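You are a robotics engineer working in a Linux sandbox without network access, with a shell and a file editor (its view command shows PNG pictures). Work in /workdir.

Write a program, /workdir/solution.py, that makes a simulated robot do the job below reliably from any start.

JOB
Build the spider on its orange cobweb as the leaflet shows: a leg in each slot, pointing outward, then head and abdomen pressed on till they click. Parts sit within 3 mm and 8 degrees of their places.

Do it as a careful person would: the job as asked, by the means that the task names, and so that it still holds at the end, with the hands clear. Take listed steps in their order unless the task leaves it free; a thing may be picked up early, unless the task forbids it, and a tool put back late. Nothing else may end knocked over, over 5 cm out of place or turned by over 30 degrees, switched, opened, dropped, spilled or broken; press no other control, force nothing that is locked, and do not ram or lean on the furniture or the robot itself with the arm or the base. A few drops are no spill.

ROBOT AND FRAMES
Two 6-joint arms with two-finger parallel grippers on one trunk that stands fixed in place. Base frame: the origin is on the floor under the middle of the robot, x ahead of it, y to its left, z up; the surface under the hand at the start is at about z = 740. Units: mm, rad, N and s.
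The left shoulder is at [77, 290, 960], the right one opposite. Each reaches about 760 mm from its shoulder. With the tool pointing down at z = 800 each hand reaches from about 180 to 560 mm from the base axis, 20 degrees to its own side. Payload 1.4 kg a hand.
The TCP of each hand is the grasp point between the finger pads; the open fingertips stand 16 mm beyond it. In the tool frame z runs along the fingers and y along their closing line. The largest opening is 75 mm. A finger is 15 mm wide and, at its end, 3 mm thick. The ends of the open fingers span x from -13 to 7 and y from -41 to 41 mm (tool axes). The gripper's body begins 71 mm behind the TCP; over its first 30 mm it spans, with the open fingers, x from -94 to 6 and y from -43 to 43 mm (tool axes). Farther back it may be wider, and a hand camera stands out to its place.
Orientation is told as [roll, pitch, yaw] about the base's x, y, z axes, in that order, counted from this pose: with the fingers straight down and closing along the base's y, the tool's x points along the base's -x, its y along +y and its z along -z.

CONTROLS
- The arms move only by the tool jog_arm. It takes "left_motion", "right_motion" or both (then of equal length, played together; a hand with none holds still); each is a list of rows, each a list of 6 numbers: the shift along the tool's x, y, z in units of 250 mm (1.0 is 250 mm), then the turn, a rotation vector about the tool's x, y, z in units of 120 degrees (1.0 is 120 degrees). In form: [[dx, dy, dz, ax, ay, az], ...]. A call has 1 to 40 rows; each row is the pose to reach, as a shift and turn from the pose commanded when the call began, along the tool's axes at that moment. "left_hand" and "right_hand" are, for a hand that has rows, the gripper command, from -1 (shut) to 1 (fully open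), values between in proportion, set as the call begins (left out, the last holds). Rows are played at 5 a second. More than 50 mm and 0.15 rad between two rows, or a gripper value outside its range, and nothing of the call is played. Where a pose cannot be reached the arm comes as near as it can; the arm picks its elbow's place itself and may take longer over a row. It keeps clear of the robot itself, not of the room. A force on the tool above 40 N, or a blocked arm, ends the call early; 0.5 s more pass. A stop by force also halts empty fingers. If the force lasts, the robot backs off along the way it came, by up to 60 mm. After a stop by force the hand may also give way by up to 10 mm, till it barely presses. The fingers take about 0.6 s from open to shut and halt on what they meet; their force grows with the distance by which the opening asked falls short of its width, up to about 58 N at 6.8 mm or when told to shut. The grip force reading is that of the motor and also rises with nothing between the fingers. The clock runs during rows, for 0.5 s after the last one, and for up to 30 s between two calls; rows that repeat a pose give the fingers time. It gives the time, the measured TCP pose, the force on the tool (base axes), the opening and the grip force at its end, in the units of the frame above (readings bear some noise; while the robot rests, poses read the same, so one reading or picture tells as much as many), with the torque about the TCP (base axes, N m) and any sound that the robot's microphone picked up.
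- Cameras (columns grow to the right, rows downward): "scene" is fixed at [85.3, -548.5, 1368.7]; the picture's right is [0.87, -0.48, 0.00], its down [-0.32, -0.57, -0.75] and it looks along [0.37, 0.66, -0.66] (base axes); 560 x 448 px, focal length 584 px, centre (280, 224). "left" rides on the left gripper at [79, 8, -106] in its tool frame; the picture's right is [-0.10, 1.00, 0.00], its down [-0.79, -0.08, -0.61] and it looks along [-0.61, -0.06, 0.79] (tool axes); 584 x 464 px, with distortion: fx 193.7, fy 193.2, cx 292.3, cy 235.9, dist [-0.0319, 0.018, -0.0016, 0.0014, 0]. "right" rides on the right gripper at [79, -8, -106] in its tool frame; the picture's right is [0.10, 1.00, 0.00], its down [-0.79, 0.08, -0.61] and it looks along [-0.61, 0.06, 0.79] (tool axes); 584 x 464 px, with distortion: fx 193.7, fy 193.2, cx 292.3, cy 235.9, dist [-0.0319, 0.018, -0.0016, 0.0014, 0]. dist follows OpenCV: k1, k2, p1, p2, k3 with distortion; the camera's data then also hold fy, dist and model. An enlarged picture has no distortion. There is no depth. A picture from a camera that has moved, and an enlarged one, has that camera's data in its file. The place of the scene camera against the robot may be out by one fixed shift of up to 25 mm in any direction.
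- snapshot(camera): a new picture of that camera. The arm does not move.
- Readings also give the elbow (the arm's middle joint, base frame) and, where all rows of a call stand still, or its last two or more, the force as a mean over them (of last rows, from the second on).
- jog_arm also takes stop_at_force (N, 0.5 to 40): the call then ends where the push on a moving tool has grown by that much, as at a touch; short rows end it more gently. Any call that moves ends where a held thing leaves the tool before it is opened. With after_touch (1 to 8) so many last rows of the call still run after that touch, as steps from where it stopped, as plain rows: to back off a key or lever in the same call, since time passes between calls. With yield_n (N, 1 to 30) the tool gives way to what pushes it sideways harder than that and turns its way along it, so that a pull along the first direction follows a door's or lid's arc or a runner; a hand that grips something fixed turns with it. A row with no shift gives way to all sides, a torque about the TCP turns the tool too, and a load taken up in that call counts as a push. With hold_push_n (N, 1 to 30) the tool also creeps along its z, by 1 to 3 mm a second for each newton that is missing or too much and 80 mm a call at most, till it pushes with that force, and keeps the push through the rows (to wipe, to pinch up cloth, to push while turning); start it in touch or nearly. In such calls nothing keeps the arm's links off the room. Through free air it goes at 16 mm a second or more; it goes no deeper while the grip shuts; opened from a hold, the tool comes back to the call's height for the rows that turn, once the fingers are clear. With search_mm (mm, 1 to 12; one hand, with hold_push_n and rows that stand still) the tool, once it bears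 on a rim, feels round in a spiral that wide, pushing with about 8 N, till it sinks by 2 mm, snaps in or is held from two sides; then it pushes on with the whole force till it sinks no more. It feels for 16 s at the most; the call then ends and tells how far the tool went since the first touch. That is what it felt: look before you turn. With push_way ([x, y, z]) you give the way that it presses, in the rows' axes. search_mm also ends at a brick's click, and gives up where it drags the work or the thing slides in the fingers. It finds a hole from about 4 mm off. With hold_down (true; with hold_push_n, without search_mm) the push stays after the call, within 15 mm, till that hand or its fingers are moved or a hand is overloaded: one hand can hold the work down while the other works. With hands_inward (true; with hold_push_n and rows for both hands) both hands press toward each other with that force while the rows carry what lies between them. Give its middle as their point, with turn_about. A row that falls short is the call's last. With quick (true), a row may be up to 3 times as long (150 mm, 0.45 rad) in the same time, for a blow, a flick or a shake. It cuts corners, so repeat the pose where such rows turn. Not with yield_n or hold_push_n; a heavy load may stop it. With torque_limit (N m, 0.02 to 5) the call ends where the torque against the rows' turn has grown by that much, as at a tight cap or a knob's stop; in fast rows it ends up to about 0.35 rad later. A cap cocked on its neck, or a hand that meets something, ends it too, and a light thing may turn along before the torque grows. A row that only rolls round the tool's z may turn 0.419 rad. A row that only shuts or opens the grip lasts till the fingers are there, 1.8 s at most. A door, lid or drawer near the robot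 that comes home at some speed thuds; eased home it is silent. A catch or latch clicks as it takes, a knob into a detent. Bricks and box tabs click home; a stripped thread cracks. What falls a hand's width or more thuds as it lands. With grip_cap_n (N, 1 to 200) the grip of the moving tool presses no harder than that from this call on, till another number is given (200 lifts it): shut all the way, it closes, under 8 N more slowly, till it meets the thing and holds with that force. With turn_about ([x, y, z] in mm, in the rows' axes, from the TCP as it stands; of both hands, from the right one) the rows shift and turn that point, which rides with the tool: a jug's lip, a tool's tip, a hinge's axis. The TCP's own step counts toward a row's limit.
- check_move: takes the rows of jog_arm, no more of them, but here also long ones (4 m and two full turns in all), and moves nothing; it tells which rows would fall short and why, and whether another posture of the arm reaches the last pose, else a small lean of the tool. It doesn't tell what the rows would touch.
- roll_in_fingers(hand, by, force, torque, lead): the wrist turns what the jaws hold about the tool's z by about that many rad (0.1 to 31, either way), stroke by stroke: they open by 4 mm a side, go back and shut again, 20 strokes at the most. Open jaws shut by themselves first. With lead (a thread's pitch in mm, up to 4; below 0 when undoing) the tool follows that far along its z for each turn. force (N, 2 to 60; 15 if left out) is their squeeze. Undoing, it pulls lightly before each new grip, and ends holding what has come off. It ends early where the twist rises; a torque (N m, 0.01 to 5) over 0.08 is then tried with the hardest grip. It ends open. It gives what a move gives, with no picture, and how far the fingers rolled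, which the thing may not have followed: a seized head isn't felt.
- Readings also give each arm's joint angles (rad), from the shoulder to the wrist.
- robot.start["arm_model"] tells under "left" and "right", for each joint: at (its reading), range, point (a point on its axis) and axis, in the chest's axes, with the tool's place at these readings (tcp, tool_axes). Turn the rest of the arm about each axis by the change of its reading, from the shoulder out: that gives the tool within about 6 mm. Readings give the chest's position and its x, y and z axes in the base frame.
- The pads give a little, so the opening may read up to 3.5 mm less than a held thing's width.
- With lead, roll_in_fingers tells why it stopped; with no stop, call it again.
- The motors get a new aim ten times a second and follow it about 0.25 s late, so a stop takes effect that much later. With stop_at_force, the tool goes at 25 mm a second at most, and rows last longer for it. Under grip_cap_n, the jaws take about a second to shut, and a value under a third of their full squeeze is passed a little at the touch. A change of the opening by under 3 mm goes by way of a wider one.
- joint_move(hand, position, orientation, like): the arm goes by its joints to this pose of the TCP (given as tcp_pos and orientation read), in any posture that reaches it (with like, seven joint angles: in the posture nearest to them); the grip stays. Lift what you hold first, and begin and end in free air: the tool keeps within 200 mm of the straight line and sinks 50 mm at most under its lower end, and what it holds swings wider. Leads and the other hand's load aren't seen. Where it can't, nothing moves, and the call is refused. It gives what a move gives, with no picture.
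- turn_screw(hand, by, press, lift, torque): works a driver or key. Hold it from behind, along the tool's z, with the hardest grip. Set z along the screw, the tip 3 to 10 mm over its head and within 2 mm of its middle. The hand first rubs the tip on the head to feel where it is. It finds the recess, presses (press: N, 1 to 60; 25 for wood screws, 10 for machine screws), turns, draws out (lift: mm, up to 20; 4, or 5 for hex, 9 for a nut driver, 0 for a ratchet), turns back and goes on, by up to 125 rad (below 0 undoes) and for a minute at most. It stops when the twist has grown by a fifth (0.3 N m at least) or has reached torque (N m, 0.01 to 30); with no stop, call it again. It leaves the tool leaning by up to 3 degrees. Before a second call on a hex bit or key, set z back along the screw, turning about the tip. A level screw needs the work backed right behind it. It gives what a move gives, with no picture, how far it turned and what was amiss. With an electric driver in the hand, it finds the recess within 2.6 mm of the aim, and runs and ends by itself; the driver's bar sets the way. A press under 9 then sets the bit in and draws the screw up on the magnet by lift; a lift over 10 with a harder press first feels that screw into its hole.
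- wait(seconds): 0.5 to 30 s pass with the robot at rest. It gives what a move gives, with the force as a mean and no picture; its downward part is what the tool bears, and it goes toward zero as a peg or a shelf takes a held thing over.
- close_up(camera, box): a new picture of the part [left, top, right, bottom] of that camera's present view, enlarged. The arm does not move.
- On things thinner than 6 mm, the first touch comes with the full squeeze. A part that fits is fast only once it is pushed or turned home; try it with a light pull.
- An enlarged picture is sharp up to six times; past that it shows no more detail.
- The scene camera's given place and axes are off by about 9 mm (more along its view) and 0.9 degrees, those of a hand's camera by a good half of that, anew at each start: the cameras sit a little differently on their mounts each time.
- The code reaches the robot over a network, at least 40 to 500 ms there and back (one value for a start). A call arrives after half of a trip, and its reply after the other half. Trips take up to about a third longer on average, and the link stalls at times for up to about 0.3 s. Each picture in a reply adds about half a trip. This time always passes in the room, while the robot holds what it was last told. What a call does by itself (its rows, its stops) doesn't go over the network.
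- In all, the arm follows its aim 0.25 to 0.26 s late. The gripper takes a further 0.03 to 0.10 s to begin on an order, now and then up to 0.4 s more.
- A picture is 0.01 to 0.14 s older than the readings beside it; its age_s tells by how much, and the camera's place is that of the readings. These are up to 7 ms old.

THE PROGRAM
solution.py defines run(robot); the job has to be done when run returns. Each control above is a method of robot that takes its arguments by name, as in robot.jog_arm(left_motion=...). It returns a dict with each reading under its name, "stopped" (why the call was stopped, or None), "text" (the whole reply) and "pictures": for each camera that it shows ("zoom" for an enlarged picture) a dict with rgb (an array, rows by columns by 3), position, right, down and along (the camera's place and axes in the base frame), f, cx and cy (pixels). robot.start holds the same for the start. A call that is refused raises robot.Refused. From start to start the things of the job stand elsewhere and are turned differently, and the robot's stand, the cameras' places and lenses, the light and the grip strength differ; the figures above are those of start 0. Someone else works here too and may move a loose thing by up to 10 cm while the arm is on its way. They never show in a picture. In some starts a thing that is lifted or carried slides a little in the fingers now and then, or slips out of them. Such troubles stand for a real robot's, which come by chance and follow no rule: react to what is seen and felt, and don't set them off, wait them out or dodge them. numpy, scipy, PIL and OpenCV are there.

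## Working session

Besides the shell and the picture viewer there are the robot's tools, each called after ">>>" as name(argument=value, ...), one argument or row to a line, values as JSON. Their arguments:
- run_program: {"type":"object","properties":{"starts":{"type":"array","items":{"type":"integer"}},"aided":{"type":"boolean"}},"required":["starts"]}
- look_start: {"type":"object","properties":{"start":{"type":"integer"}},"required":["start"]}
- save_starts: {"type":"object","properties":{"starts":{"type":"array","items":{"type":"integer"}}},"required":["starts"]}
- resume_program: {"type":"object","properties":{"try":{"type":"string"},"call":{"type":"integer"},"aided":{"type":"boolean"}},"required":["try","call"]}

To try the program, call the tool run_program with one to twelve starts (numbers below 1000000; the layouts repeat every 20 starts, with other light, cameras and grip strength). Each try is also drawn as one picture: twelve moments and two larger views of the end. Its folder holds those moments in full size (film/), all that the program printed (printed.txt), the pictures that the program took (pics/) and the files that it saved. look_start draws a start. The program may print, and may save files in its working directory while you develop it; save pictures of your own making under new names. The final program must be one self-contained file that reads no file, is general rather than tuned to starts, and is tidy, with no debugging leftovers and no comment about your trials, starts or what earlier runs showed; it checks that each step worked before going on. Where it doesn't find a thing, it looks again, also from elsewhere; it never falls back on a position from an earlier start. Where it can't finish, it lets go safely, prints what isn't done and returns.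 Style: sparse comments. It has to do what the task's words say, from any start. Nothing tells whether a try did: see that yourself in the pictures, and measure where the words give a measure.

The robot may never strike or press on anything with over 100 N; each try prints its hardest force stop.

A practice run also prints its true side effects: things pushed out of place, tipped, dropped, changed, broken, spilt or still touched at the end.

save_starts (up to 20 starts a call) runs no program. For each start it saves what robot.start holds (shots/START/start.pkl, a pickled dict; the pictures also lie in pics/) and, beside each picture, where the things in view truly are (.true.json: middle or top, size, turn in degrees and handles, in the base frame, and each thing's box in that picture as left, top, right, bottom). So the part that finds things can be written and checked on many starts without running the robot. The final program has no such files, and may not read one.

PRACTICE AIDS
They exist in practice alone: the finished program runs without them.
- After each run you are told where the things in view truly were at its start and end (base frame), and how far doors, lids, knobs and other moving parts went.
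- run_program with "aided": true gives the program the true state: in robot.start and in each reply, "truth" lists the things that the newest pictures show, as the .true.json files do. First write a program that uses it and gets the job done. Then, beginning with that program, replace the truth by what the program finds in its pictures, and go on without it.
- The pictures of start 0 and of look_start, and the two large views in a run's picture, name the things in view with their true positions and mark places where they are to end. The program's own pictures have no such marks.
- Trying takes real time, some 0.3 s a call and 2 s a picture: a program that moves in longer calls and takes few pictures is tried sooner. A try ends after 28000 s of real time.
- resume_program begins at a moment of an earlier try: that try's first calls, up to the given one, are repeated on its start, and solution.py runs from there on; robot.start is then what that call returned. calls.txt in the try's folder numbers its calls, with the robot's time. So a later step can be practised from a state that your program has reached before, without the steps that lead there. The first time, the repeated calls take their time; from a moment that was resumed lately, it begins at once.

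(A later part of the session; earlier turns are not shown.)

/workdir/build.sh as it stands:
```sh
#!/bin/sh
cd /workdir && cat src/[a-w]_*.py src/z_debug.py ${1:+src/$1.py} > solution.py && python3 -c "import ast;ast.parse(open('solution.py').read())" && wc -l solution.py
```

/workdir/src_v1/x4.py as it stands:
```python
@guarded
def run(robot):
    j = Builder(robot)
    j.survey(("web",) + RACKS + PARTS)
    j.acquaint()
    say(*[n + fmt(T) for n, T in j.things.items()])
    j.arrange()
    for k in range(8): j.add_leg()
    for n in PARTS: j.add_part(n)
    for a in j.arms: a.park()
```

```bash
cd /workdir; cat src/g_look.py src/h_plan.py
```

```text
# ---------------------------------------------------------------- looking for the kit

RACKS = ("rack0", "rack1")
PARTS = ("head", "abdomen")
# x, y, z of the left hand, its heading and its lean in degrees; the right hand mirrors them.
LOOKOUTS = ((285, 125, 1050, -12, 20), (300, 140, 990, -10, 0), (400, 110, 980, -10, 22), (420, 170, 960, -80, 10),
            (330, 230, 970, -25, 10))


class Scout:
    def __init__(self, robot):
        self.link = Link(robot)
        self.arms = [Arm(self.link, name) for name in HANDS]
        self.chart = Chart(self.arms)
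        self.things = self.chart.things
        self.racked = {}

    def balance(self, arm, view):
        """Takes the camera's colour cast from the palest things in its view."""
        c = view.rgb[(view.mask == 0) & (bright(view.rgb) < 250)]
        white = np.median(c[c.min(1) >= np.percentile(c.min(1), 88)], 0)
        arm.gain = arm.gain * np.array([1.07, 1.0, 0.94]) * white.mean() / white

    def find_web(self, arm, view):
        for T in spot_web(view, arm.camera):
            r = fit(view, web_outline, T, spread(25, 4), reaches=pixels(view, T, (22, 14, 8, 4)))
            if r.share < 0.25 or not on_table(arm.camera, r, 70):
                continue
            near = arm.picture((arm.camera @ r.T)[:3, 3], 112)
            r = settle_web(near, r.T, spread(25, 4))
            T = post_side(near, r.T)
            if r.share > 0.4 and r.hits > 100 and T is not None and on_table(arm.camera, r, 45):
                self.chart.sighted(arm, "web", fit(near, web_and_slots, T, spread(25, 4), reaches=(3, 3)))
                return True
        return False

    def find_racks(self, arm, view):
        model, sigma = rack_model(BERTHS), spread(15, (2, 2, 6))
        for T in spot_racks(view, arm.camera):
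            free = [n for n in RACKS if n not in self.things]
            middle = apply(arm.camera @ T, 20 * EX + 25 * EZ)
            if not free or any(norm(middle[:2] - self.things[n][:2, 3]) < 110 for n in RACKS if n not in free):
                continue
            near = arm.picture(middle, 110)
            guesses = [T @ pose(y * EY) for y in (0, -42, 42)]
            r = max((search(near, model, S, sigma, 14, (0, -4, 4), enough=0.6) for S in guesses), key=lambda r: r.hits)
            r = fit(near, model, r.T, sigma, reaches=(5, 3, 3))
            filled = [colour_at(near, r.T, LEG_SPINE[8:] + y * EY, lambda c: ramp(bright(c), 130, 100)) for y in BERTHS]
            if r.share > 0.4 and on_table(arm.camera, r) and all(len(f) > 8 and f.mean() > 0.6 for f in filled):
                self.chart.sighted(arm, free[0], r)
                self.racked[free[0]] = list(BERTHS)

    def find_part(self, arm, view, name):
        sigma = spread((20, 20, 4), (1, 1, 20))
        for T in (spot_head if name == "head" else spot_abdomen)(view, arm.camera):
            p = (arm.camera @ T)[:3, 3]
            if any(norm(p[:2] - S[:2, 3]) < (90 if n == "web" else 30) for n, S in self.things.items()):
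                continue
            if settle_part(view, name, T, sigma).share < 0.3:
                continue
            r = settle_part(arm.picture(p + 15 * EZ, 55), name, T, sigma)
            if r.share > 0.45 and on_table(arm.camera, r, 12):
                self.chart.put(name, arm.camera @ r.T)
                return

    def survey(self, wanted):
        """Looks from one place after another till all that is wanted is on the chart."""
        for x, y, z, yaw, lean in LOOKOUTS:
            for arm in self.arms:
                if all(n in self.things for n in wanted) and all(a.calibrated for a in self.arms):
                    return
                self.make_way(arm)
                T = pose((x, y * arm.side, z), facing(yaw * arm.side * DEG, lean * DEG))
                fresh = not arm.calibrated
                arm.move(arm.overhead(arm.aim), arm.eased(T), step=35, opening=75 if fresh else None)
                if fresh:
                    arm.calibrate()
                    if not arm.calibrated:
                        continue
                view = arm.picture()
                if fresh:
                    self.balance(arm, view)
                    view.rgb *= np.float32(arm.gain)
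                if fresh or "web" not in self.things:
                    self.find_web(arm, view)
                if not all(n in self.things for n in RACKS):
                    self.find_racks(arm, view)
                for name in PARTS:
                    if name in wanted and name not in self.things:
                        self.find_part(arm, view, name)
        missing = [n for n in wanted if n not in self.things]
        if missing:
            raise Trouble("could not find: " + ", ".join(missing))

    def make_way(self, arm):
        for other in self.arms:
            if other is not arm:
                other.park()


# ---------------------------------------------------------------- choosing grasps and places

def grasps(point, pad, yaws, leans):
    """Tool poses in a thing's axes that put the spot pad of the fingers on its point."""
    return np.array([pose(point, facing(yaw * DEG, lean * DEG)) @ pose(-np.array(pad, float))
                     for yaw in yaws for lean in leans])


ROUND = range(0, 360, 15)
GRASPS = {
    "leg": grasps((6, 0, 30), (1, 0, 16), (0,), range(-20, 26, 5)),
    "web": grasps((0, 0, 28.3), (3, 0, 13.5), ROUND, (0, 8, 16, 24, 32)),
    "head": grasps((0, 0, 11.5), (1, 0, 9), ROUND, (-20, -10, 0, 10, 20, 30, 40)),
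    "abdomen": grasps((0, 0, BELLY_Z), (2.5, 0, 9), (90, 270), range(-30, 46, 5)),
}
WIDTH = {"leg": 8.0, "web": 34.4, "head": 46.6, "abdomen": 50.0}
SEATS = {"head": pose(NECK * EZ), "abdomen": pose((0, POST_Y + 6, POST))}
LEG_SEATS = np.array([flat(0, 0, a, PLATE) @ pose(SLOT_R * EX) for a in SLOTS])
PLATFORM = np.array([185.0, 860.0])
CORNERS = np.vstack([lattice((-94,), (-50, 0, 50), (-68,)), lattice((100,), (-20, 20), (-88, -125)),
                     *both_fingers(beads(FINGER_FAR, 14), 50)])
GOOD, FAIR = 0.8, 0.35


def lean_of(G):
    return np.arccos(np.clip(-G[..., 2, 2], -1, 1))


def hand_at(W, opening):
    return hand_bulk(opening) @ W[:, :3, :3].swapaxes(1, 2) + W[:, None, :3, 3]


def roomy(gap):
    return ramp(gap, 2.5, 8)


def room_on_stand(name):
    others = [BULK["web"]] + [apply(S, LEG_BULK) for S in LEG_SEATS] + [apply(SEATS["head"], HEAD)] * (name != "head")
    return roomy(cKDTree(np.vstack(others)).query(hand_at(SEATS[name] @ GRASPS[name], WIDTH[name] + 6))[0].min(1))


SEAT_ROOM = {name: room_on_stand(name) for name in PARTS}


def platform_gap(X):
    return np.maximum(X[..., 0] - PLATFORM[0], X[..., 2] - PLATFORM[1])


class Space:
    """What a hand has to keep clear of: the kit, the table, the robot's platform and all beyond the work area."""

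    def __init__(self, clouds, area):
        self.tree, self.area = cKDTree(np.vstack(clouds)), area

    def gap(self, X):
        x, y, z = X[..., 0], X[..., 1], X[..., 2] - TABLE
        (_, right), (back, left) = self.area
        d = np.minimum.reduce([z + 6, platform_gap(X),
                               0.88 * (back + 20 - x) + 0.47 * z,
                               np.maximum(np.minimum(left - y, y - right) + 60, z - 62)])
        low = z < 95
        d[low] = np.minimum(d[low], self.tree.query(X[low], distance_upper_bound=20)[0])
        return d.min(-1)


class Planner(Scout):
    def __init__(self, robot):
        super().__init__(robot)
        self.filled, self.fitted, self.area = [], [], None

    def cloud(self, name, T=None, finished=False):
        if name in RACKS:
            X = [RACK_BULK] + [LEG_BULK + y * EY for y in ([] if finished else self.racked[name])]
        else:
            X = [BULK[name]]
        if name == "web":
            X += [apply(LEG_SEATS[s], LEG_BULK) for s in (range(8) if finished else self.filled)]
            X += [apply(SEATS[n], BULK[n]) for n in self.fitted]
        return apply(self.things[name] if T is None else T, np.vstack(X))

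    def space(self, *left_out, extra=()):
        X = np.vstack([self.cloud(n)[:, :2] for n in self.things] + ([] if self.area is None else [self.area]))
        self.area = np.array([X.min(0), X.max(0)])
        return Space([self.cloud(n) for n in self.things if n not in left_out] + list(extra), self.area)

    def ease(self, W):
        """From 0 to 1 for each arm: how well it reaches the poses W and just above them."""
        room = [np.minimum(arm.room(W), arm.room(shifted(W, 30 * EZ)) + 0.04) for arm in self.arms]
        ease, near = np.clip(np.array(room) / 0.16, 0, 1) - lean_of(W) * 0.3, W[..., 0, 3] < 340
        corners = CORNERS @ W[near][:, :3, :3].swapaxes(1, 2) + W[near][:, None, :3, 3]
        ease[:, near] = np.minimum(ease[:, near], ramp(platform_gap(corners).min(1), 0, 14))
        return ease

    def merit(self, name, T, space, play, wanted=1.0):
        """For each arm and grasp: how well it holds the thing at T, with the fingers opened by play."""
        W = T @ GRASPS[name]
        merit = np.minimum(self.ease(W), wanted)
        some = merit.max(0) > 0.1
        merit[:, some] = np.minimum(merit[:, some], roomy(space.gap(hand_at(W[some], WIDTH[name] + play))))
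        return merit

    def seat_merit(self, name, web):
        some = SEAT_ROOM[name] > 0.1
        merit = np.zeros((2, len(some)))
        merit[:, some] = np.minimum(self.ease(web @ SEATS[name] @ GRASPS[name][some]), SEAT_ROOM[name][some])
        return merit

    def leg_plan(self, web):
        """For each empty slot: merit, slot, rack, berth, arm and grasp."""
        legs = [(rack, y) for rack in RACKS for y in self.racked[rack]]
        slots = [s for s in range(8) if s not in self.filled]
        if not legs or not slots:
            return []
        take = self.ease(np.array([self.things[rack] @ pose(y * EY) @ GRASPS["leg"] for rack, y in legs]))
        put = self.ease(web @ LEG_SEATS[slots][:, None] @ GRASPS["leg"])
        M = np.minimum(put[:, :, None], take[:, None]).transpose(1, 2, 0, 3)
        plan = []
        for i, j in zip(*linear_sum_assignment((1.2 - M.max((2, 3))) ** 4)):
            arm, G = self.best("leg", M[i, j])
            plan.append((M[i, j].max(), slots[i], *legs[j], arm, G))
        return plan

    def best(self, name, merit):
        a, g = np.unravel_index(np.argmax(merit), merit.shape)
        return self.arms[a], GRASPS[name][g]

    def worth(self, web):
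        """How well the rest of the spider can be built with the stand at web."""
        return min([step[0] for step in self.leg_plan(web)]
                   + [self.seat_merit(n, web).max() for n in PARTS if n not in self.fitted])

    def lane(self, goal):
        A = self.things["web"]
        return np.linspace(A[:3, 3], goal[:3, 3], 12)

    def in_lane(self, name, goal):
        return name in self.things and cKDTree(self.lane(goal)[:, :2]).query(self.cloud(name)[:, :2])[0].min() < 110

    def stand_place(self):
        """The nearest good place for the stand."""
        web = self.things["web"]
        best, score = web, self.worth(web)
        if score > 0.5:
            return web
        racks = cKDTree(np.vstack([self.cloud(n, finished=True)[:, :2] for n in RACKS]))
        take = self.merit("web", web, self.space("web", *PARTS, extra=[self.legs_on(web)]), 16)
        for dx, dy, turn in sorted(lattice(range(-210, 151, 10), range(-80, 81, 10), range(-105, 106, 15)), key=norm):
            T = flat(web[0, 3] + dx, web[1, 3] + dy, heading(web) + turn * DEG)
            cost = 0.1 + norm([dx, dy, turn]) / 500
            if GOOD - cost < score:
                break
            gaps = racks.query(self.lane(T)[:, :2])[0]
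            if gaps[-1] < 112 or gaps.min() < min(108, gaps[0] - 1) or T[0, 3] < self.area[0, 0] + 60:
                continue
            cost += 0.08 * sum(self.in_lane(n, T) for n in PARTS)
            if min(self.seat_merit("abdomen", T).max(), GOOD) - cost > score:
                value = min(self.worth(T), np.minimum(take, self.ease(T @ GRASPS["web"])).max(), GOOD) - cost
                if value > score:
                    best, score = T, value
        return best

    def legs_on(self, web):
        return np.vstack([apply(web @ LEG_SEATS[s], LEG_BULK) for s in self.filled] + [np.zeros((1, 3))])

    def parking(self, name, web):
        """A free place for head or abdomen, from which it can go straight onto the stand at web."""
        here = self.things[name]
        now, later = self.space(name), self.space(name, "web", extra=[self.cloud("web", web, True)])
        take, seat = self.merit(name, here, now, 16), self.seat_merit(name, web)
        (x0, y0), (x1, y1) = self.area + [[25], [-25]]
        spots = lattice(np.arange(x0, x1, 15), np.arange(y0, y1, 15), (TABLE + 10,))
        free = np.minimum(now.tree.query(spots)[0], cKDTree(self.lane(web)).query(spots)[0] - 100)
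        costs = np.linalg.norm(spots - here[:3, 3], axis=1) / 2500 + 0.3 * ramp(free, 75, 45)
        best, score = None, 0.0
        for k in [k for k in np.argsort(costs) if free[k] > 45][:250]:
            for turn in range(0, 360, 20):
                T, cost = flat(*spots[k, :2], heading(here) + turn * DEG), costs[k] + abs(wrap(turn * DEG)) / 60
                ease = self.ease(T @ GRASPS[name])
                if min(np.minimum(take, ease).max(), np.minimum(seat, ease).max(), GOOD) - cost > score:
                    value = min(self.merit(name, T, now, 12, take).max(), self.merit(name, T, later, 16, seat).max(), GOOD)
                    if value - cost > score:
                        best, score = T, value - cost
        if best is None:
            raise Trouble(f"found no free place for the {name}")
        return best
```

```bash
cd /workdir; cat src/i_build.py src/z_debug.py src/x4.py src/x6.py replay.py
```

```text
# ---------------------------------------------------------------- handling

SLOT_DEPTH = DISC - PLATE - TAB[0][2]
BERTH_DEPTH = RACK[1][2] - TAB[0][2]
PEG_DEPTH = PEG - NECK
NUDGES = ((0, 0), (0, 0), (-1, 0), (1, 0), (0, 0), (0, 1), (0, -1), (-2, 0), (2, 0))


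class Hold:
    """A thing in a hand, with its pose in the tool's axes."""

    def __init__(self, arm, name, T):
        self.arm, self.name, self.T, self.width = arm, name, T, arm.width
        self.berth, self.slot, self.tries = None, None, 0

    @property
    def place(self):
        return self.arm.tool @ self.T

    @property
    def ray(self):
        """The camera's line of sight to it, in its own axes."""
        return unit(15 * EZ - (inv(self.T) @ self.arm.mount)[:3, 3])

    def sideways(self, mm):
        cov = np.diag(spread(0.1, 0.1) ** 2)
        cov[:3, :3] += mm ** 2 * (np.eye(3) - np.outer(self.ray, self.ray))
        return cov

    def doubt(self, mm, deg):
        """It can slide along the pads and turn about their closing line; a round part also about its own axis."""
        across = np.outer(self.T[1, :3], self.T[1, :3])
        spin = 0 if self.name == "leg" else 3 * deg ** 2 * np.outer(EZ, EZ)
        cov = np.zeros((6, 6))
        cov[:3, :3] = mm ** 2 * (np.eye(3) - across) + 0.5 ** 2 * across
        cov[3:, 3:] = (deg ** 2 * across + 0.5 ** 2 * np.eye(3) + spin) * DEG ** 2
        return cov


class Handler(Planner):
    def __init__(self, robot):
        super().__init__(robot)
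        self.hold, self.view = None, None

    def see(self, arm, name, at, radius, mm):
        """Takes a picture and tells where the charted thing is in it, expecting it within mm."""
        self.view = arm.picture(at, radius)
        T = inv(arm.camera) @ self.things[name]
        if name in PARTS:
            r = settle_part(self.view, name, T, spread((10, 10, 0.6), (0.7, 0.7, 15)), mm)
        else:
            model = rack_model(self.racked[name]) if name in RACKS else web_and_slots
            r = search(self.view, model, T, spread(8, 1.5), mm, enough=0.6)
            if r.share < 0.3:
                r = search(self.view, model, T, spread(16, 3), 35, (0, -5, 5), 3, 0.5)
        say(name, '%.2f %d' % (r.share, r.hits), untwist(inv(T) @ r.T) / spread(1, 1))
        if r.share < (0.4 if name in PARTS else 0.3):
            if name not in RACKS:
                del self.things[name]
            raise Trouble(f"lost sight of the {name}")
        if name in PARTS:
            self.chart.put(name, arm.camera @ r.T)
        else:
            self.chart.sighted(arm, name, r)
        return arm.camera @ r.T

    def leg_shows(self, arm, T):
        dark = colour_at(self.view, inv(arm.camera) @ T, LEG_SPINE[8:], lambda c: ramp(bright(c), 130, 100))
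        say('leg shows', len(dark), dark.mean() if len(dark) else 0)
        return len(dark) < 5 or dark.mean() > 0.5

    def in_hand(self, sigma, mm, kind=None):
        """Fits the held thing in the last picture."""
        hold = self.hold
        model = tab_model if hold.name == "leg" else MODELS[hold.name]
        T = inv(hold.arm.mount) @ hold.T
        r = search(self.view, model, T, sigma, mm)
        if kind:
            r = fit(self.view, lambda eye: model(eye, kind), r.T, sigma, reaches=(5, 4, 3, 3))
        say('in hand', '%.2f %d' % (r.share, r.hits), untwist(inv(T) @ r.T) / spread(1, 1), hold.arm.width)
        r.T = hold.arm.mount @ r.T
        return r

    def clasp(self, arm, name):
        arm.grip(0)
        if not -4 < arm.width - WIDTH[name] < 3:
            raise Trouble(f"the grip on the {name} reads {arm.width:.0f} mm")

    def take_leg(self, arm, rack, y, G):
        berth = pose(y * EY)
        leg = self.things[rack] @ berth
        arm.travel(leg @ G, 26)
        arm.hover(leg @ G, 50)
        leg = self.see(arm, rack, apply(leg, (8, -y / 3, 22)), 85, 14) @ berth
        if not self.leg_shows(arm, leg):
            self.racked[rack].remove(y)
            raise Trouble("a leg is missing from its rack")
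        arm.lower(shifted(leg @ G, 36 * EZ), leg @ G)
        self.clasp(arm, "leg")
        held = inv(arm.tool) @ self.see(arm, rack, apply(leg, (8, 0, 22)), 60, 4) @ berth
        say('held', untwist(G @ held) / spread(1, 1), arm.width)
        arm.rise(26)
        self.racked[rack].remove(y)
        self.hold = Hold(arm, "leg", inv(G) @ twist(untwist(G @ held) * [1, 0, 1, 0, 1, 0]))
        self.hold.berth = rack, y

    def take(self, arm, name, G):
        T = self.things[name]
        radius = 100 if name == "web" else 50
        arm.travel(T @ G, WIDTH[name] + 16)
        arm.hover(T @ G, 65 if name == "web" else 50)
        seen = self.see(arm, name, apply(T, 15 * EZ), radius, 20)
        if abs(heading(inv(T) @ seen)) > 12 * DEG or norm((seen - T)[:2, 3]) > 28:
            raise Trouble(f"the {name} stands otherwise than charted")
        T = seen
        arm.lower(shifted(T @ G, 36 * EZ), T @ G)
        self.clasp(arm, name)
        if name == "web":
            T = self.see(arm, name, apply(T, 15 * EZ), radius, 5)
            return inv(arm.tool) @ T
        self.hold = Hold(arm, name, inv(arm.tool) @ self.things.pop(name))
        self.hold.T[1, 3] = 0
        arm.rise(50)
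        self.view = arm.picture(apply(self.hold.place, 15 * EZ), 45)
        self.hold.T = self.in_hand(self.hold.doubt(3, 2), 5, "any").T
        say('held', untwist(G @ self.hold.T) / spread(1, 1), arm.width)
        return self.hold.T

    def set_down(self, arm, name, held):
        for _ in range(3):
            arm.press(4, 8)
            if arm.load > 3.5:
                break
        say('set down', fmt(arm.tool @ held), arm.load, arm.width)
        self.chart.put(name, arm.tool @ held)
        arm.let_go(WIDTH[name] + 12)
        self.hold = None
        arm.rise(50)
        self.see(arm, name, apply(self.things[name], 15 * EZ), 100 if name == "web" else 50, 8)

    def carry(self, name, goal):
        space = self.space(name, extra=[self.legs_on(self.things["web"])])
        merit = self.merit(name, goal, space, 12, self.merit(name, self.things[name], space, 16))
        if merit.max() < 0.1:
            raise Trouble(f"found no way to move the {name}")
        arm, G = self.best(name, merit)
        say('CARRY', name, arm.name, fmt(self.things[name]), fmt(goal), '%.0f' % (lean_of(G) / DEG))
        self.make_way(arm)
        held = self.take(arm, name, G)
        if name == "web":
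            del self.things[name]
            arm.move(shifted(arm.aim, 7 * EZ), shifted(goal @ inv(held), 7 * EZ), step=10)
        else:
            arm.travel(goal @ inv(held))
            arm.lower(shifted(goal @ inv(held), 36 * EZ), shifted(goal @ inv(held), 9 * EZ))
        self.set_down(arm, name, held)

    def insert(self, base, seat, depth):
        """Brings the held thing down over its seat on base till it has entered; tells whether it clicked."""
        def goal(gap, nudge=(0, 0)):
            return shifted(T @ seat @ pose((*nudge, 0)), (depth + gap) * EZ) @ inv(hold.T)

        def miss(nudge):
            return norm(apply(inv(T @ seat) @ hold.place, TAB[0][2] * EZ * leg)[:2] - nudge)

        def height():
            return (inv(T @ seat) @ hold.place)[2, 3]

        hold, T = self.hold, self.things[base]
        arm, leg = hold.arm, hold.name == "leg"
        sigma = hold.sideways(1.0) if leg else hold.doubt(1, 1)
        arm.travel(goal(0))
        T = self.see(arm, base, apply(T @ seat, (0, 0, 20)), 110, 20)
        r = self.in_hand(sigma, 2.5)
        if leg and r.share > 0.6:
            hold.T = r.T
        arm.lower(arm.eased(goal(50)), arm.eased(goal(28)))
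        T = self.see(arm, base, apply(hold.place, (0, 0, 8 if leg else -10)), 65 if leg else 80, 8)
        self.in_hand(sigma, 2.5)
        arm.lower(goal(6), step=6)
        for nudge in NUDGES:
            T = self.see(arm, base, apply(hold.place, (0, 0, 8 if leg else 0)), 50 if leg else 70, 4)
            if miss((0, 0)) > 7:
                raise Trouble(f"the {hold.name} is not over its seat")
            for _ in range(4):
                arm.move(goal(3, nudge), step=4)
                if miss(nudge) < 0.9:
                    break
            say('aimed', nudge, untwist(inv(T @ seat) @ hold.place) / spread(1, 1))
            clicked = arm.press(4, 11 if leg else 8)
            say('DOWN', untwist(inv(T @ seat) @ hold.place) / spread(1, 1), arm.reading("contact_force"), clicked)
            if base == "web":
                self.chart.loosen(base, 3, 2)
            if clicked or height() < depth - (6 if leg else 3):
                if leg and height() > 2:
                    arm.press(7, 6)
                    say('MORE', height(), arm.load)
                return clicked
            arm.move(goal(6), step=4)
        raise Trouble(f"the {hold.name} would not go in")

    def leave(self, opening):
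        arm = self.hold.arm
        arm.let_go(opening)
        self.hold = None
        arm.rise(48)


class Builder(Handler):
    def __init__(self, robot):
        super().__init__(robot)
        self.arranged = False

    def acquaint(self):
        """Lets each arm see its own rack and the web from where it will work."""
        for arm in self.arms[::-1]:
            self.make_way(arm)
            rack = max(RACKS, key=lambda n: self.things[n][1, 3] * arm.side)
            for name, W in ((rack, self.things[rack] @ pose((10, 0, 115), facing(0))),
                            ("web", pose(self.things["web"][:3, 3] + [-15, 0, 125], facing(-arm.side * 70 * DEG)))):
                arm.move(arm.overhead(arm.aim), arm.eased(W))
                self.see(arm, name, self.things[name][:3, 3] + 15 * EZ, 105, 30)

    def arrange(self):
        """Moves the stand to where the arms reach all of it, clearing its way first."""
        goal = self.stand_place()
        if goal is not self.things["web"]:
            for name in PARTS:
                if self.in_lane(name, goal):
                    self.carry(name, self.parking(name, goal))
            self.carry("web", goal)
        self.arranged = True

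    def fetch_leg(self):
        plan = self.leg_plan(self.things["web"])
        if not plan:
            raise Trouble("no leg is left in the racks")
        merit, slot, rack, y, arm, G = min(plan, key=lambda step: step[1])
        say('LEG', arm.name, y, slot, '%.2f %.0f' % (merit, lean_of(G) / DEG))
        self.make_way(arm)
        self.take_leg(arm, rack, y, G)
        self.hold.slot = slot

    def fit_leg(self):
        hold, arm = self.hold, self.hold.arm
        ease = self.ease(self.things["web"] @ LEG_SEATS @ inv(hold.T))[self.arms.index(arm)]
        ease[self.filled] = -1
        slot = hold.slot if ease[hold.slot] > 0.2 else int(np.argmax(ease))
        if ease[slot] < 0.1 or hold.tries > 2:
            rack, y = hold.berth
            self.insert(rack, pose(y * EY), BERTH_DEPTH)
            self.racked[rack].append(y)
            return self.leave(26)
        self.insert("web", LEG_SEATS[slot], SLOT_DEPTH)
        self.filled.append(slot)
        self.leave(14)
        leg = self.things["web"] @ LEG_SEATS[slot]
        leg = self.see(arm, "web", apply(leg, (15, 0, 30)), 70, 5) @ LEG_SEATS[slot]
        self.leg_shows(arm, leg)
        T = inv(arm.camera) @ leg
        r = search(self.view, leg_model, T, spread((0.5, 0.5, 5), (1, 0.5, 1)), 4)
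        say('CHECK', '%.2f' % r.share, untwist(inv(T) @ r.T) / spread(1, 1))

    def fetch_part(self, name):
        web = self.things["web"]
        merit = self.merit(name, self.things[name], self.space(name), 16, self.seat_merit(name, web))
        if merit.max() < FAIR:
            return self.carry(name, self.parking(name, web))
        arm, G = self.best(name, merit)
        say('PART', name, arm.name, '%.2f %.0f' % (merit.max(), lean_of(G) / DEG))
        self.make_way(arm)
        self.take(arm, name, G)

    def fit_part(self):
        name, arm = self.hold.name, self.hold.arm
        clicked = self.insert("web", SEATS[name], PEG_DEPTH)
        for force in (12, 18, 24, 30):
            clicked = clicked or arm.press(force, 6)
            say('PRESS', force, untwist(inv(self.things["web"] @ SEATS[name]) @ self.hold.place) / spread(1, 1), arm.reading("contact_force"), clicked)
        if not clicked:
            raise Trouble(f"the {name} did not click")
        self.fitted.append(name)
        self.leave(WIDTH[name] + 6)
        T = self.see(arm, "web", apply(self.things["web"] @ SEATS[name], (0, 0, 0)), 80, 5) @ SEATS[name]
        T = inv(arm.camera) @ T
        r = search(self.view, MODELS[name], T, spread(3, 4), 5)
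        say('CHECK', '%.2f' % r.share, untwist(inv(T) @ r.T) / spread(1, 1))

    def undone(self):
        return [f"{8 - len(self.filled)} of the legs"] * (len(self.filled) < 8) + [n for n in PARTS if n not in self.fitted]

    def step(self):
        loose = [n for n in PARTS if n not in self.fitted]
        self.survey(["web", *RACKS] + [n for n in loose if not (self.hold and self.hold.name == n)])
        if self.hold:
            self.hold.tries += 1
            self.make_way(self.hold.arm)
            return self.fit_leg() if self.hold.name == "leg" else self.fit_part()
        if not self.arranged or self.worth(self.things["web"]) < 0.2:
            self.arrange()
        return self.fetch_leg() if len(self.filled) < 8 else self.fetch_part(loose[0])

    def recover(self):
        """Opens any hand that is not meant to hold something, and lifts both clear."""
        if self.hold and self.hold.arm.width < self.hold.width - 3:
            say('DROPPED', self.hold.name)
            self.hold = None
        for arm in self.arms:
            if not (self.hold and self.hold.arm is arm) and arm.reading("gripper_force") > 15:
                arm.let_go(arm.width + 8)
            arm.move(arm.overhead(arm.aim), step=10)

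    def build(self):
        self.survey(("web",) + RACKS + PARTS)
        self.acquaint()
        say(*[n + fmt(T) for n, T in self.things.items()])
        setbacks = 0
        for _ in range(60):
            if not self.undone() or setbacks > 4:
                break
            try:
                self.step()
            except Trouble as trouble:
                print("Trying again:", trouble)
                say('TROUBLE', trouble)
                setbacks += 1
                self.recover()


# ---- development hooks
import pickle as _pk, time as _tm, traceback as _tb
np.set_printoptions(precision=2, suppress=True, linewidth=170)
LOG = []
_call = Link.call
def _logged(self, control, **a):
    try:
        r = _call(self, control, **a)
    except Exception as e:
        LOG.append((control, a, e.__class__.__name__ + ':' + str(e))); raise
    LOG.append((control, a, {k: ({c: {x: y for x, y in p.items() if x != 'rgb'} for c, p in v.items()} if k == 'pictures' else v) for k, v in r.items()}))
    return r
Link.call = _logged
SAID = []
def say(*a):
    SAID.append(' '.join(str(x) for x in ('#%d' % len(LOG),) + a))
    if ECHO: print(SAID[-1])
ECHO = False
def fmt(T): return '(%.1f %.1f %.1f y%.1f t%.1f)' % (T[0, 3], T[1, 3], T[2, 3] - TABLE, heading(T) / DEG, tilt(T) / DEG)
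def guarded(f):
    def run(robot):
        t = _tm.process_time()
        try: f(robot)
        except Exception as e: SAID.append(_tb.format_exc()); print('#%d' % len(LOG), 'EXC', repr(e)[:200])
        finally:
            if type(robot).__name__ != 'Replay': open('said.txt', 'w').write('\n'.join(SAID) + '\n'); _pk.dump(({k: v for k, v in robot.start.items() if k != 'pictures'}, LOG), open('log.pkl', 'wb'))
            print('calls', len(LOG), 'pics', sum(c[0] in ('snapshot', 'close_up') for c in LOG), 'cpu %.0f' % (_tm.process_time() - t))
    return run
def extra(o): return ' | '.join(l.replace('the force on the tool changed by as much as was asked; the commanded pose now lies on the row','')[:130] for l in o['text'].split('\n') if l.strip() and not l.startswith(('left_', 'right_', 'chest', 'time_s', 'left joints', 'right joints')))
@guarded
def run(robot):
    j = Builder(robot)
    j.build()
    print(j.undone())
    for a in j.arms: a.park()
@guarded
def run(robot):
    j = Scout(robot)
    out = []
    for arm in j.arms:
        j.make_way(arm)
        arm.move(pose((330, 60 * arm.side, 900), facing(0)))
        for y in (-80, 40, 160, 240):
            for z in (765, 810):
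                for lean in (0, 25):
                    for yaw in range(0, 360, 30):
                        P = [pose((x, y * arm.side, z), facing(yaw * DEG, lean * DEG)) for x in np.arange(345, 180, -5.0)]
                        ok = arm.room(np.array(P)) > 0.02
                        if not ok[:12].all(): continue
                        P = P[:np.argmin(np.r_[ok, False])]
                        pre = arm.line(arm.read, shifted(P[0], 100 * EZ), 500)
                        pre = [pre[k] for k in np.linspace(0, len(pre) - 1, 5).astype(int)[1:]]
                        rows = [(untwist(inv(arm.read) @ T) / ROW).tolist() for T in pre + P]
                        try: t = robot.check_move(**{arm.name + "_motion": rows})["text"]
                        except robot.Refused as e: t = "REFUSED " + str(e)
                        out.append((arm.name, y * arm.side, z, lean, yaw, P, t))
    _pk.dump(out, open("probe.pkl", "wb"))
    print(len(out))
"""replay.py RUN [module]: runs the current solution.py on the logged replies of RUN"""
import pickle,glob,sys,json,os,numpy as np,cv2
class Done(BaseException): pass
class Replay:
    class Refused(Exception): pass
    def __init__(s,d,stop=None):
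        s.start,s.log=pickle.load(open(d+'/log.pkl','rb'));s.k=0;s.stop=stop;s.d=d
        s.files=sorted(f for f in glob.glob(d+'/pics/*.png') if not os.path.basename(f).startswith('000'))
        s.start=dict(s.start,pictures={c:s.pic(d+f'/pics/000_{c}.png') for c in('left','right','scene')});s.n=0
    def pic(s,f):
        P=json.load(open(f[:-4]+'.json'));P['rgb']=cv2.imread(f)[...,::-1].copy();return P
    def __getattr__(s,c):
        def f(**a):
            if s.k>=len(s.log) or s.k==s.stop: raise Done()
            c0,a0,o=s.log[s.k];s.k+=1
            if c0!=c: print('DIVERGED at',s.k,c0,c);raise Done()
            if isinstance(o,str): raise s.Refused(o)
            o=dict(o)
            if o.get('pictures'):
                (key,p),=o['pictures'].items();s.file=s.files[s.n];o['pictures']={key:dict(p,rgb=s.pic(s.file)['rgb'])};s.n+=1
            return o
        return f
def replay(d,stop=None,src=None,patch=None):
    G={'__name__':'sol'};exec(compile(open(src or d+'/solution.py').read(),'sol','exec'),G)
    if patch: patch(G)
    R=Replay(d,stop);J=[];init=G['Scout'].__init__
    def grab(self,r): J.append(self);init(self,r)
    G['Scout'].__init__=grab
    try: G['run'](R)
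    except Done: pass
    return G,J[0],R
def picfile(d,k):
    st,log=pickle.load(open(d+'/log.pkl','rb'));files=sorted(f for f in glob.glob(d+'/pics/*.png') if not os.path.basename(f).startswith('000'))
    return files[sum(c[0] in('snapshot','close_up') for c in log[:k])-1]
if __name__=='__main__':
    if sys.argv[1]=='pic': print(*[picfile(sys.argv[2],int(k)) for k in sys.argv[3:]])
    else: replay(sys.argv[1],src='solution.py',patch=lambda G:G.update(ECHO=True))
```

```bash
cd /workdir; ./build.sh x4; cp -r src src_v2
```

```text
1652 solution.py
```

>>> run_program(
  starts=[21,25,34,16,18,19],
)

```text
start 21: the program ran to its end; ended at 510 s after 269 calls; force stops 0; side effects: none; picture: runs/018_start21/film.png
truly, at the start (base frame, mm): cobweb stand middle [449.0, -23.0, 760.0], turned -85.0 degrees; spider leg middle [388.0, 154.0, 772.0], turned 90.0 degrees; spider leg middle [430.0, 154.0, 772.0], turned 90.0 degrees; spider leg middle [472.0, 154.0, 772.0], turned 90.0 degrees; spider leg middle [514.0, 154.0, 772.0], turned 90.0 degrees; spider leg middle [388.0, -190.0, 772.0], turned -90.0 degrees; spider leg middle [430.0, -190.0, 772.0], turned -90.0 degrees; spider leg middle [472.0, -190.0, 772.0], turned -90.0 degrees; spider leg middle [514.0, -190.0, 772.0], turned -90.0 degrees; spider head middle [603.0, 5.0, 753.0], turned 117.0 degrees; spider abdomen middle [282.0, -8.0, 761.0], turned 138.0 degrees; backbone middle [401.0, -338.0, 758.0], turned -70.0 degrees; ribcage middle [321.0, -358.0, 765.0], turned -98.0 degrees; leg bone middle [514.0, -331.0, 767.0], turned 180.0 degrees; leg bone middle [514.0, -369.0, 767.0], turned 180.0 degrees; grinning skull middle [402.0, -428.0, 773.0], turned -105.0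 degrees
truly, at the end (base frame, mm): cobweb stand middle [448.0, -22.0, 760.0], turned -86.0 degrees; spider leg middle [485.0, 19.0, 776.0], turned 47.0 degrees; spider leg middle [458.0, 33.0, 776.0], turned 80.0 degrees; spider leg middle [435.0, -75.0, 776.0], turned -104.0 degrees; spider leg middle [409.0, -60.0, 776.0], turned -136.0 degrees; spider leg middle [404.0, 10.0, 776.0], turned 144.0 degrees; spider leg middle [428.0, 29.0, 776.0], turned 112.0 degrees; spider leg middle [466.0, -73.0, 776.0], turned -72.0 degrees; spider leg middle [490.0, -57.0, 776.0], turned -40.0 degrees; spider head middle [448.0, -22.0, 785.0], turned -86.0 degrees; spider abdomen middle [515.0, -17.0, 777.0], turned -86.0 degrees; ribcage middle [321.0, -358.0, 765.0], turned -98.0 degrees; pelvis middle [316.0, -458.0, 753.0], turned -80.0 degrees; grinning skull middle [402.0, -428.0, 773.0], turned -105.0 degrees; backbone middle [401.0, -338.0, 758.0], turned -70.0 degrees; leg bone middle [514.0, -369.0, 767.0], turned 180.0 degrees
Trying again: the head stands otherwise than charted
[]
calls 269 pics 83 cpu 36

start 25: the program ran to its end; ended at 453 s after 242 calls; force stops 0; side effects: none; picture: runs/018_start25/film.png
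truly, at the start (base frame, mm): cobweb stand middle [423.0, 80.0, 760.0], turned 87.0 degrees; spider leg middle [388.0, 254.0, 772.0], turned 90.0 degrees; spider leg middle [430.0, 254.0, 772.0], turned 90.0 degrees; spider leg middle [472.0, 254.0, 772.0], turned 90.0 degrees; spider leg middle [514.0, 254.0, 772.0], turned 90.0 degrees; spider leg middle [388.0, -90.0, 772.0], turned -90.0 degrees; spider leg middle [430.0, -90.0, 772.0], turned -90.0 degrees; spider leg middle [472.0, -90.0, 772.0], turned -90.0 degrees; spider leg middle [514.0, -90.0, 772.0], turned -90.0 degrees; spider head middle [293.0, 250.0, 753.0], turned -29.0 degrees; spider abdomen middle [301.0, -103.0, 761.0], turned -32.0 degrees; pelvis middle [316.0, -358.0, 753.0], turned -80.0 degrees; grinning skull middle [402.0, -328.0, 773.0], turned -105.0 degrees; ribcage middle [321.0, -258.0, 765.0], turned -98.0 degrees; graveyard plinth middle [451.0, -493.0, 771.0], turned -90.0 degrees; backbone middle [401.0, -238.0, 758.0], turned -70.0 degrees
truly, at the end (base frame, mm): cobweb stand middle [334.0, 66.0, 760.0], turned 72.0 degrees; spider leg middle [337.0, 121.0, 776.0], turned 86.0 degrees; spider leg middle [366.0, 111.0, 776.0], turned 54.0 degrees; spider leg middle [305.0, 20.0, 776.0], turned -122.0 degrees; spider leg middle [334.0, 12.0, 776.0], turned -90.0 degrees; spider leg middle [285.0, 42.0, 776.0], turned -154.0 degrees; spider leg middle [384.0, 87.0, 776.0], turned 22.0 degrees; spider leg middle [363.0, 20.0, 776.0], turned -58.0 degrees; spider leg middle [308.0, 115.0, 776.0], turned 118.0 degrees; spider head middle [333.0, 66.0, 785.0], turned 73.0 degrees; spider abdomen middle [270.0, 87.0, 777.0], turned 72.0 degrees; pelvis middle [316.0, -358.0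, 753.0], turned -80.0 degrees; ribcage middle [321.0, -258.0, 765.0], turned -98.0 degrees; grinning skull middle [402.0, -328.0, 773.0], turned -105.0 degrees; backbone middle [401.0, -238.0, 758.0], turned -70.0 degrees; graveyard plinth middle [451.0, -493.0, 771.0], turned -90.0 degrees
[]
calls 242 pics 78 cpu 34

start 34: the program ran to its end; ended at 687 s after 327 calls; force stops 0; side effects: sp head is still touched; picture: runs/018_start34/film.png
truly, at the start (base frame, mm): cobweb stand middle [501.0, 50.0, 760.0], turned -89.0 degrees; spider leg middle [438.0, 204.0, 772.0], turned 90.0 degrees; spider leg middle [480.0, 204.0, 772.0], turned 90.0 degrees; spider leg middle [522.0, 204.0, 772.0], turned 90.0 degrees; spider leg middle [564.0, 204.0, 772.0], turned 90.0 degrees; spider leg middle [438.0, -140.0, 772.0], turned -90.0 degrees; spider leg middle [480.0, -140.0, 772.0], turned -90.0 degrees; spider leg middle [522.0, -140.0, 772.0], turned -90.0 degrees; spider leg middle [564.0, -140.0, 772.0], turned -90.0 degrees; spider head middle [363.0, 136.0, 753.0], turned -90.0 degrees; spider abdomen middle [319.0, -60.0, 761.0], turned -101.0 degrees; pelvis middle [366.0, -408.0, 753.0], turned -80.0 degrees; ribcage middle [371.0, -308.0, 765.0], turned -98.0 degrees; grinning skull middle [452.0, -378.0, 773.0], turned -105.0 degrees; backbone middle [451.0, -288.0, 758.0], turned -70.0 degrees; graveyard plinth middle [501.0, -543.0, 771.0], turned -90.0 degrees
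truly, at the end (base frame, mm): cobweb stand middle [251.0, 388.0, 930.0], turned 2.0 degrees; spider leg middle [290.0, 429.0, 939.0], turned 48.0 degrees; spider leg middle [203.0, 369.0, 954.0], turned -160.0 degrees; spider leg middle [306.0, 403.0, 938.0], turned 16.0 degrees; spider leg middle [222.0, 344.0, 951.0], turned -126.0 degrees; spider leg middle [306.0, 374.0, 938.0], turned -15.0 degrees; spider leg middle [201.0, 400.0, 953.0], turned 168.0 degrees; spider leg middle [215.0, 427.0, 951.0], turned 135.0 degrees; spider leg middle [291.0, 348.0, 941.0], turned -46.0 degrees; spider head middle [255.0, 388.0, 955.0], turned 0.0 degrees; spider abdomen middle [319.0, -60.0, 761.0], turned -101.0 degrees; pelvis middle [366.0, -408.0, 753.0], turned -80.0 degrees; ribcage middle [371.0, -308.0, 765.0], turned -98.0 degrees; grinning skull middle [452.0, -378.0, 773.0], turned -105.0 degrees; backbone middle [451.0, -288.0, 758.0], turned -70.0 degrees; graveyard plinth middle [501.0, -543.0, 771.0], turned -90.0 degrees
Trying again: the head did not click
Trying again: lost sight of the web
Trying again: could not find: web
Trying again: could not find: web
Trying again: could not find: web
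['head', 'abdomen']
calls 327 pics 104 cpu 38

start 16: the program ran to its end; ended at 632 s after 274 calls; force stops 0; side effects: none; picture: runs/018_start16/film.png
truly, at the start (base frame, mm): cobweb stand middle [526.0, 36.0, 760.0], turned 10.0 degrees; spider leg middle [388.0, 204.0, 772.0], turned 90.0 degrees; spider leg middle [430.0, 204.0, 772.0], turned 90.0 degrees; spider leg middle [472.0, 204.0, 772.0], turned 90.0 degrees; spider leg middle [514.0, 204.0, 772.0], turned 90.0 degrees; spider leg middle [388.0, -140.0, 772.0], turned -90.0 degrees; spider leg middle [430.0, -140.0, 772.0], turned -90.0 degrees; spider leg middle [472.0, -140.0, 772.0], turned -90.0 degrees; spider leg middle [514.0, -140.0, 772.0], turned -90.0 degrees; spider head middle [342.0, 85.0, 753.0], turned 58.0 degrees; spider abdomen middle [283.0, -119.0, 761.0], turned 1.0 degrees; ribcage middle [321.0, -308.0, 765.0], turned -98.0 degrees; backbone middle [401.0, -288.0, 758.0], turned -70.0 degrees; leg bone middle [514.0, -281.0, 767.0], turned 180.0 degrees; grinning skull middle [402.0, -378.0, 773.0], turned -105.0 degrees; leg bone middle [514.0, -319.0, 767.0], turned -180.0 degrees
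truly, at the end (base frame, mm): cobweb stand middle [446.0, 16.0, 760.0], turned -79.0 degrees; spider leg middle [478.0, 61.0, 776.0], turned 55.0 degrees; spider leg middle [411.0, -26.0, 776.0], turned -129.0 degrees; spider leg middle [439.0, -38.0, 776.0], turned -97.0 degrees; spider leg middle [449.0, 71.0, 776.0], turned 87.0 degrees; spider leg middle [492.0, -14.0, 776.0], turned -33.0 degrees; spider leg middle [398.0, 43.0, 776.0], turned 151.0 degrees; spider leg middle [469.0, -34.0, 776.0], turned -65.0 degrees; spider leg middle [420.0, 64.0, 776.0], turned 119.0 degrees; spider head middle [446.0, 16.0, 785.0], turned -79.0 degrees; spider abdomen middle [512.0, 28.0, 777.0], turned -79.0 degrees; ribcage middle [321.0, -308.0, 765.0], turned -98.0 degrees; pelvis middle [316.0, -408.0, 753.0], turned -80.0 degrees; grinning skull middle [402.0, -378.0, 773.0], turned -105.0 degrees; backbone middle [401.0, -288.0, 758.0], turned -70.0 degrees; leg bone middle [514.0, -319.0, 767.0], turned -180.0 degrees
Trying again: the head stands otherwise than charted
Trying again: lost sight of the abdomen
[]
calls 274 pics 84 cpu 47

start 18: the program ran to its end; ended at 521 s after 245 calls; force stops 0; side effects: none; picture: runs/018_start18/film.png
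truly, at the start (base frame, mm): cobweb stand middle [444.0, 23.0, 760.0], turned -101.0 degrees; spider leg middle [338.0, 204.0, 772.0], turned 90.0 degrees; spider leg middle [380.0, 204.0, 772.0], turned 90.0 degrees; spider leg middle [422.0, 204.0, 772.0], turned 90.0 degrees; spider leg middle [464.0, 204.0, 772.0], turned 90.0 degrees; spider leg middle [338.0, -140.0, 772.0], turned -90.0 degrees; spider leg middle [380.0, -140.0, 772.0], turned -90.0 degrees; spider leg middle [422.0, -140.0, 772.0], turned -90.0 degrees; spider leg middle [464.0, -140.0, 772.0], turned -90.0 degrees; spider head middle [257.0, -135.0, 753.0], turned 89.0 degrees; spider abdomen middle [276.0, -4.0, 761.0], turned -135.0 degrees; backbone middle [351.0, -288.0, 758.0], turned -70.0 degrees; ribcage middle [271.0, -308.0, 765.0], turned -98.0 degrees; leg bone middle [464.0, -281.0, 767.0], turned 180.0 degrees; leg bone middle [464.0, -319.0, 767.0], turned 180.0 degrees; grinning skull middle [352.0, -378.0, 773.0], turned -105.0 degrees
truly, at the end (base frame, mm): cobweb stand middle [440.0, 23.0, 760.0], turned -101.0 degrees; spider leg middle [434.0, 78.0, 776.0], turned 97.0 degrees; spider leg middle [414.0, -25.0, 776.0], turned -118.0 degrees; spider leg middle [393.0, -3.0, 776.0], turned -151.0 degrees; spider leg middle [486.0, 53.0, 776.0], turned 33.0 degrees; spider leg middle [464.0, 73.0, 776.0], turned 65.0 degrees; spider leg middle [444.0, -31.0, 776.0], turned -86.0 degrees; spider leg middle [472.0, -21.0, 776.0], turned -55.0 degrees; spider leg middle [406.0, 66.0, 776.0], turned 128.0 degrees; spider head middle [441.0, 23.0, 785.0], turned -101.0 degrees; spider abdomen middle [506.0, 10.0, 777.0], turned -101.0 degrees; ribcage middle [271.0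, -308.0, 765.0], turned -98.0 degrees; pelvis middle [266.0, -408.0, 753.0], turned -80.0 degrees; grinning skull middle [352.0, -378.0, 773.0], turned -105.0 degrees; backbone middle [351.0, -288.0, 758.0], turned -70.0 degrees; leg bone middle [464.0, -319.0, 767.0], turned 180.0 degrees
[]
calls 245 pics 78 cpu 30

start 19: the program ran to its end; ended at 600 s after 262 calls; force stops 0; side effects: none; picture: runs/018_start19/film.png
truly, at the start (base frame, mm): cobweb stand middle [453.0, 34.0, 760.0], turned -93.0 degrees; spider leg middle [388.0, 204.0, 772.0], turned 90.0 degrees; spider leg middle [430.0, 204.0, 772.0], turned 90.0 degrees; spider leg middle [472.0, 204.0, 772.0], turned 90.0 degrees; spider leg middle [514.0, 204.0, 772.0], turned 90.0 degrees; spider leg middle [388.0, -140.0, 772.0], turned -90.0 degrees; spider leg middle [430.0, -140.0, 772.0], turned -90.0 degrees; spider leg middle [472.0, -140.0, 772.0], turned -90.0 degrees; spider leg middle [514.0, -140.0, 772.0], turned -90.0 degrees; spider head middle [259.0, 57.0, 753.0], turned -28.0 degrees; spider abdomen middle [319.0, -181.0, 761.0], turned -54.0 degrees; ribcage middle [321.0, -308.0, 765.0], turned -98.0 degrees; backbone middle [401.0, -288.0, 758.0], turned -70.0 degrees; grinning skull middle [402.0, -378.0, 773.0], turned -105.0 degrees; leg bone middle [514.0, -281.0, 767.0], turned 180.0 degrees; leg bone middle [514.0, -319.0, 767.0], turned 180.0 degrees
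truly, at the end (base frame, mm): cobweb stand middle [454.0, 33.0, 760.0], turned -93.0 degrees; spider leg middle [441.0, 86.0, 776.0], turned 104.0 degrees; spider leg middle [435.0, -18.0, 776.0], turned -111.0 degrees; spider leg middle [410.0, 1.0, 776.0], turned -143.0 degrees; spider leg middle [496.0, 69.0, 776.0], turned 41.0 degrees; spider leg middle [492.0, -7.0, 776.0], turned -47.0 degrees; spider leg middle [471.0, 85.0, 776.0], turned 73.0 degrees; spider leg middle [465.0, -21.0, 776.0], turned -79.0 degrees; spider leg middle [415.0, 71.0, 776.0], turned 136.0 degrees; spider head middle [454.0, 33.0, 785.0], turned -94.0 degrees; spider abdomen middle [521.0, 30.0, 777.0], turned -93.0 degrees; pelvis middle [316.0, -408.0, 753.0], turned -80.0 degrees; ribcage middle [321.0, -308.0, 765.0], turned -98.0 degrees; grinning skull middle [402.0, -378.0, 773.0], turned -105.0 degrees; backbone middle [401.0, -288.0, 758.0], turned -70.0 degrees; leg bone middle [514.0, -319.0, 767.0], turned 180.0 degrees
Trying again: lost sight of the head
[]
calls 262 pics 82 cpu 40
```

```bash
cd /workdir; grep -n -A22 "PART head" runs/018_start34/said.txt | cut -c1-170; cat q2.py
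```

```text
132:#201 PART head left 0.95 10
133-#204 head 0.82 139 [ 5.5  -3.68 -1.45  0.19 -0.45 -2.17]
134-#208 in hand 0.47 50 [ 4.02 -0.43 -4.73  0.36  0.03  1.78] 45.5
135-#208 held [ 3.2  -0.45 -3.91 -0.01  0.53  1.96] 45.5
136-#210 web 0.57 309 [ 2.3   0.21 -0.18 -0.17 -0.3   0.26]
137-#210 in hand 0.62 63 [-0.75 -0.15  0.05 -0.36  1.82 -0.43] 45.5
138-#212 web 0.54 249 [ 0.37  0.22 -0.47 -0.23 -0.14  0.12]
139-#212 in hand 0.52 52 [-1.76  0.06  1.56 -0.43  1.21 -0.8 ] 45.5
140-#214 web 0.52 214 [ 0.08 -0.05 -0.19 -0.18 -0.08  0.01]
141-#217 aimed (0, 0) [-0.71  0.27 11.13 -0.03 -0.08  0.04]
142-#218 DOWN [ 0.31 -0.53  4.05 -0.14 -0.19  0.02] [-4.5  1.8  6. ] False
143-#219 PRESS 12 [ 0.17 -0.66  2.68 -0.27 -0.26  0.01] [-1.4  0.6 11.9] False
144-#220 PRESS 18 [ 0.5  -0.18  1.59 -0.32 -0.37  0.  ] [-0.3  0.  19.1] False
145-#221 PRESS 24 [ 0.49 -0.35  0.1  -0.27 -0.37  0.01] [-0.7  1.5 24.4] False
146-#222 PRESS 30 [-1.45  0.52 -2.69 -0.1  -0.08 -0.01] [-3.4  2.2 28.9] False
147-#222 TROUBLE the head did not click
148-#226 web 0.10 52 [ 17.94 -33.49   9.03  -0.28   0.79   3.19]
149-#226 TROUBLE lost sight of the web
150-#258 TROUBLE could not find: web
151-#291 TROUBLE could not find: web
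152-#324 TROUBLE could not find: web
import pickle,sys,numpy as np
np.set_printoptions(precision=2,suppress=True,linewidth=200)
st,log=pickle.load(open(sys.argv[1]+'/log.pkl','rb'))
for k in range(int(sys.argv[2]),int(sys.argv[3])+1):
    c,a,o=log[k-1]
    if isinstance(o,str): print(k,c,o);continue
    if c!='jog_arm': print(k,c,a.get('camera'));continue
    h='left' if 'left_motion' in a else 'right'
    ex=[l[:110] for l in o['text'].split('\n') if l.strip() and not l.startswith(('left_','right_','chest','time_s','left joints','right joints'))]
    print(k,h[0],len(a[h+'_motion']),'t%.0f'%o['time_s'],(np.array(a[h+'_motion'][-1])*[250,250,250,120,120,120]).round(0),'p',np.array(o[h+'_tcp_pos']),'f',np.array(o[h+'_contact_force']),'w',o[h+'_width'],*(['q',np.array(o[h+'_joint angles'])] if len(sys.argv)>4 else []),*ex)
```

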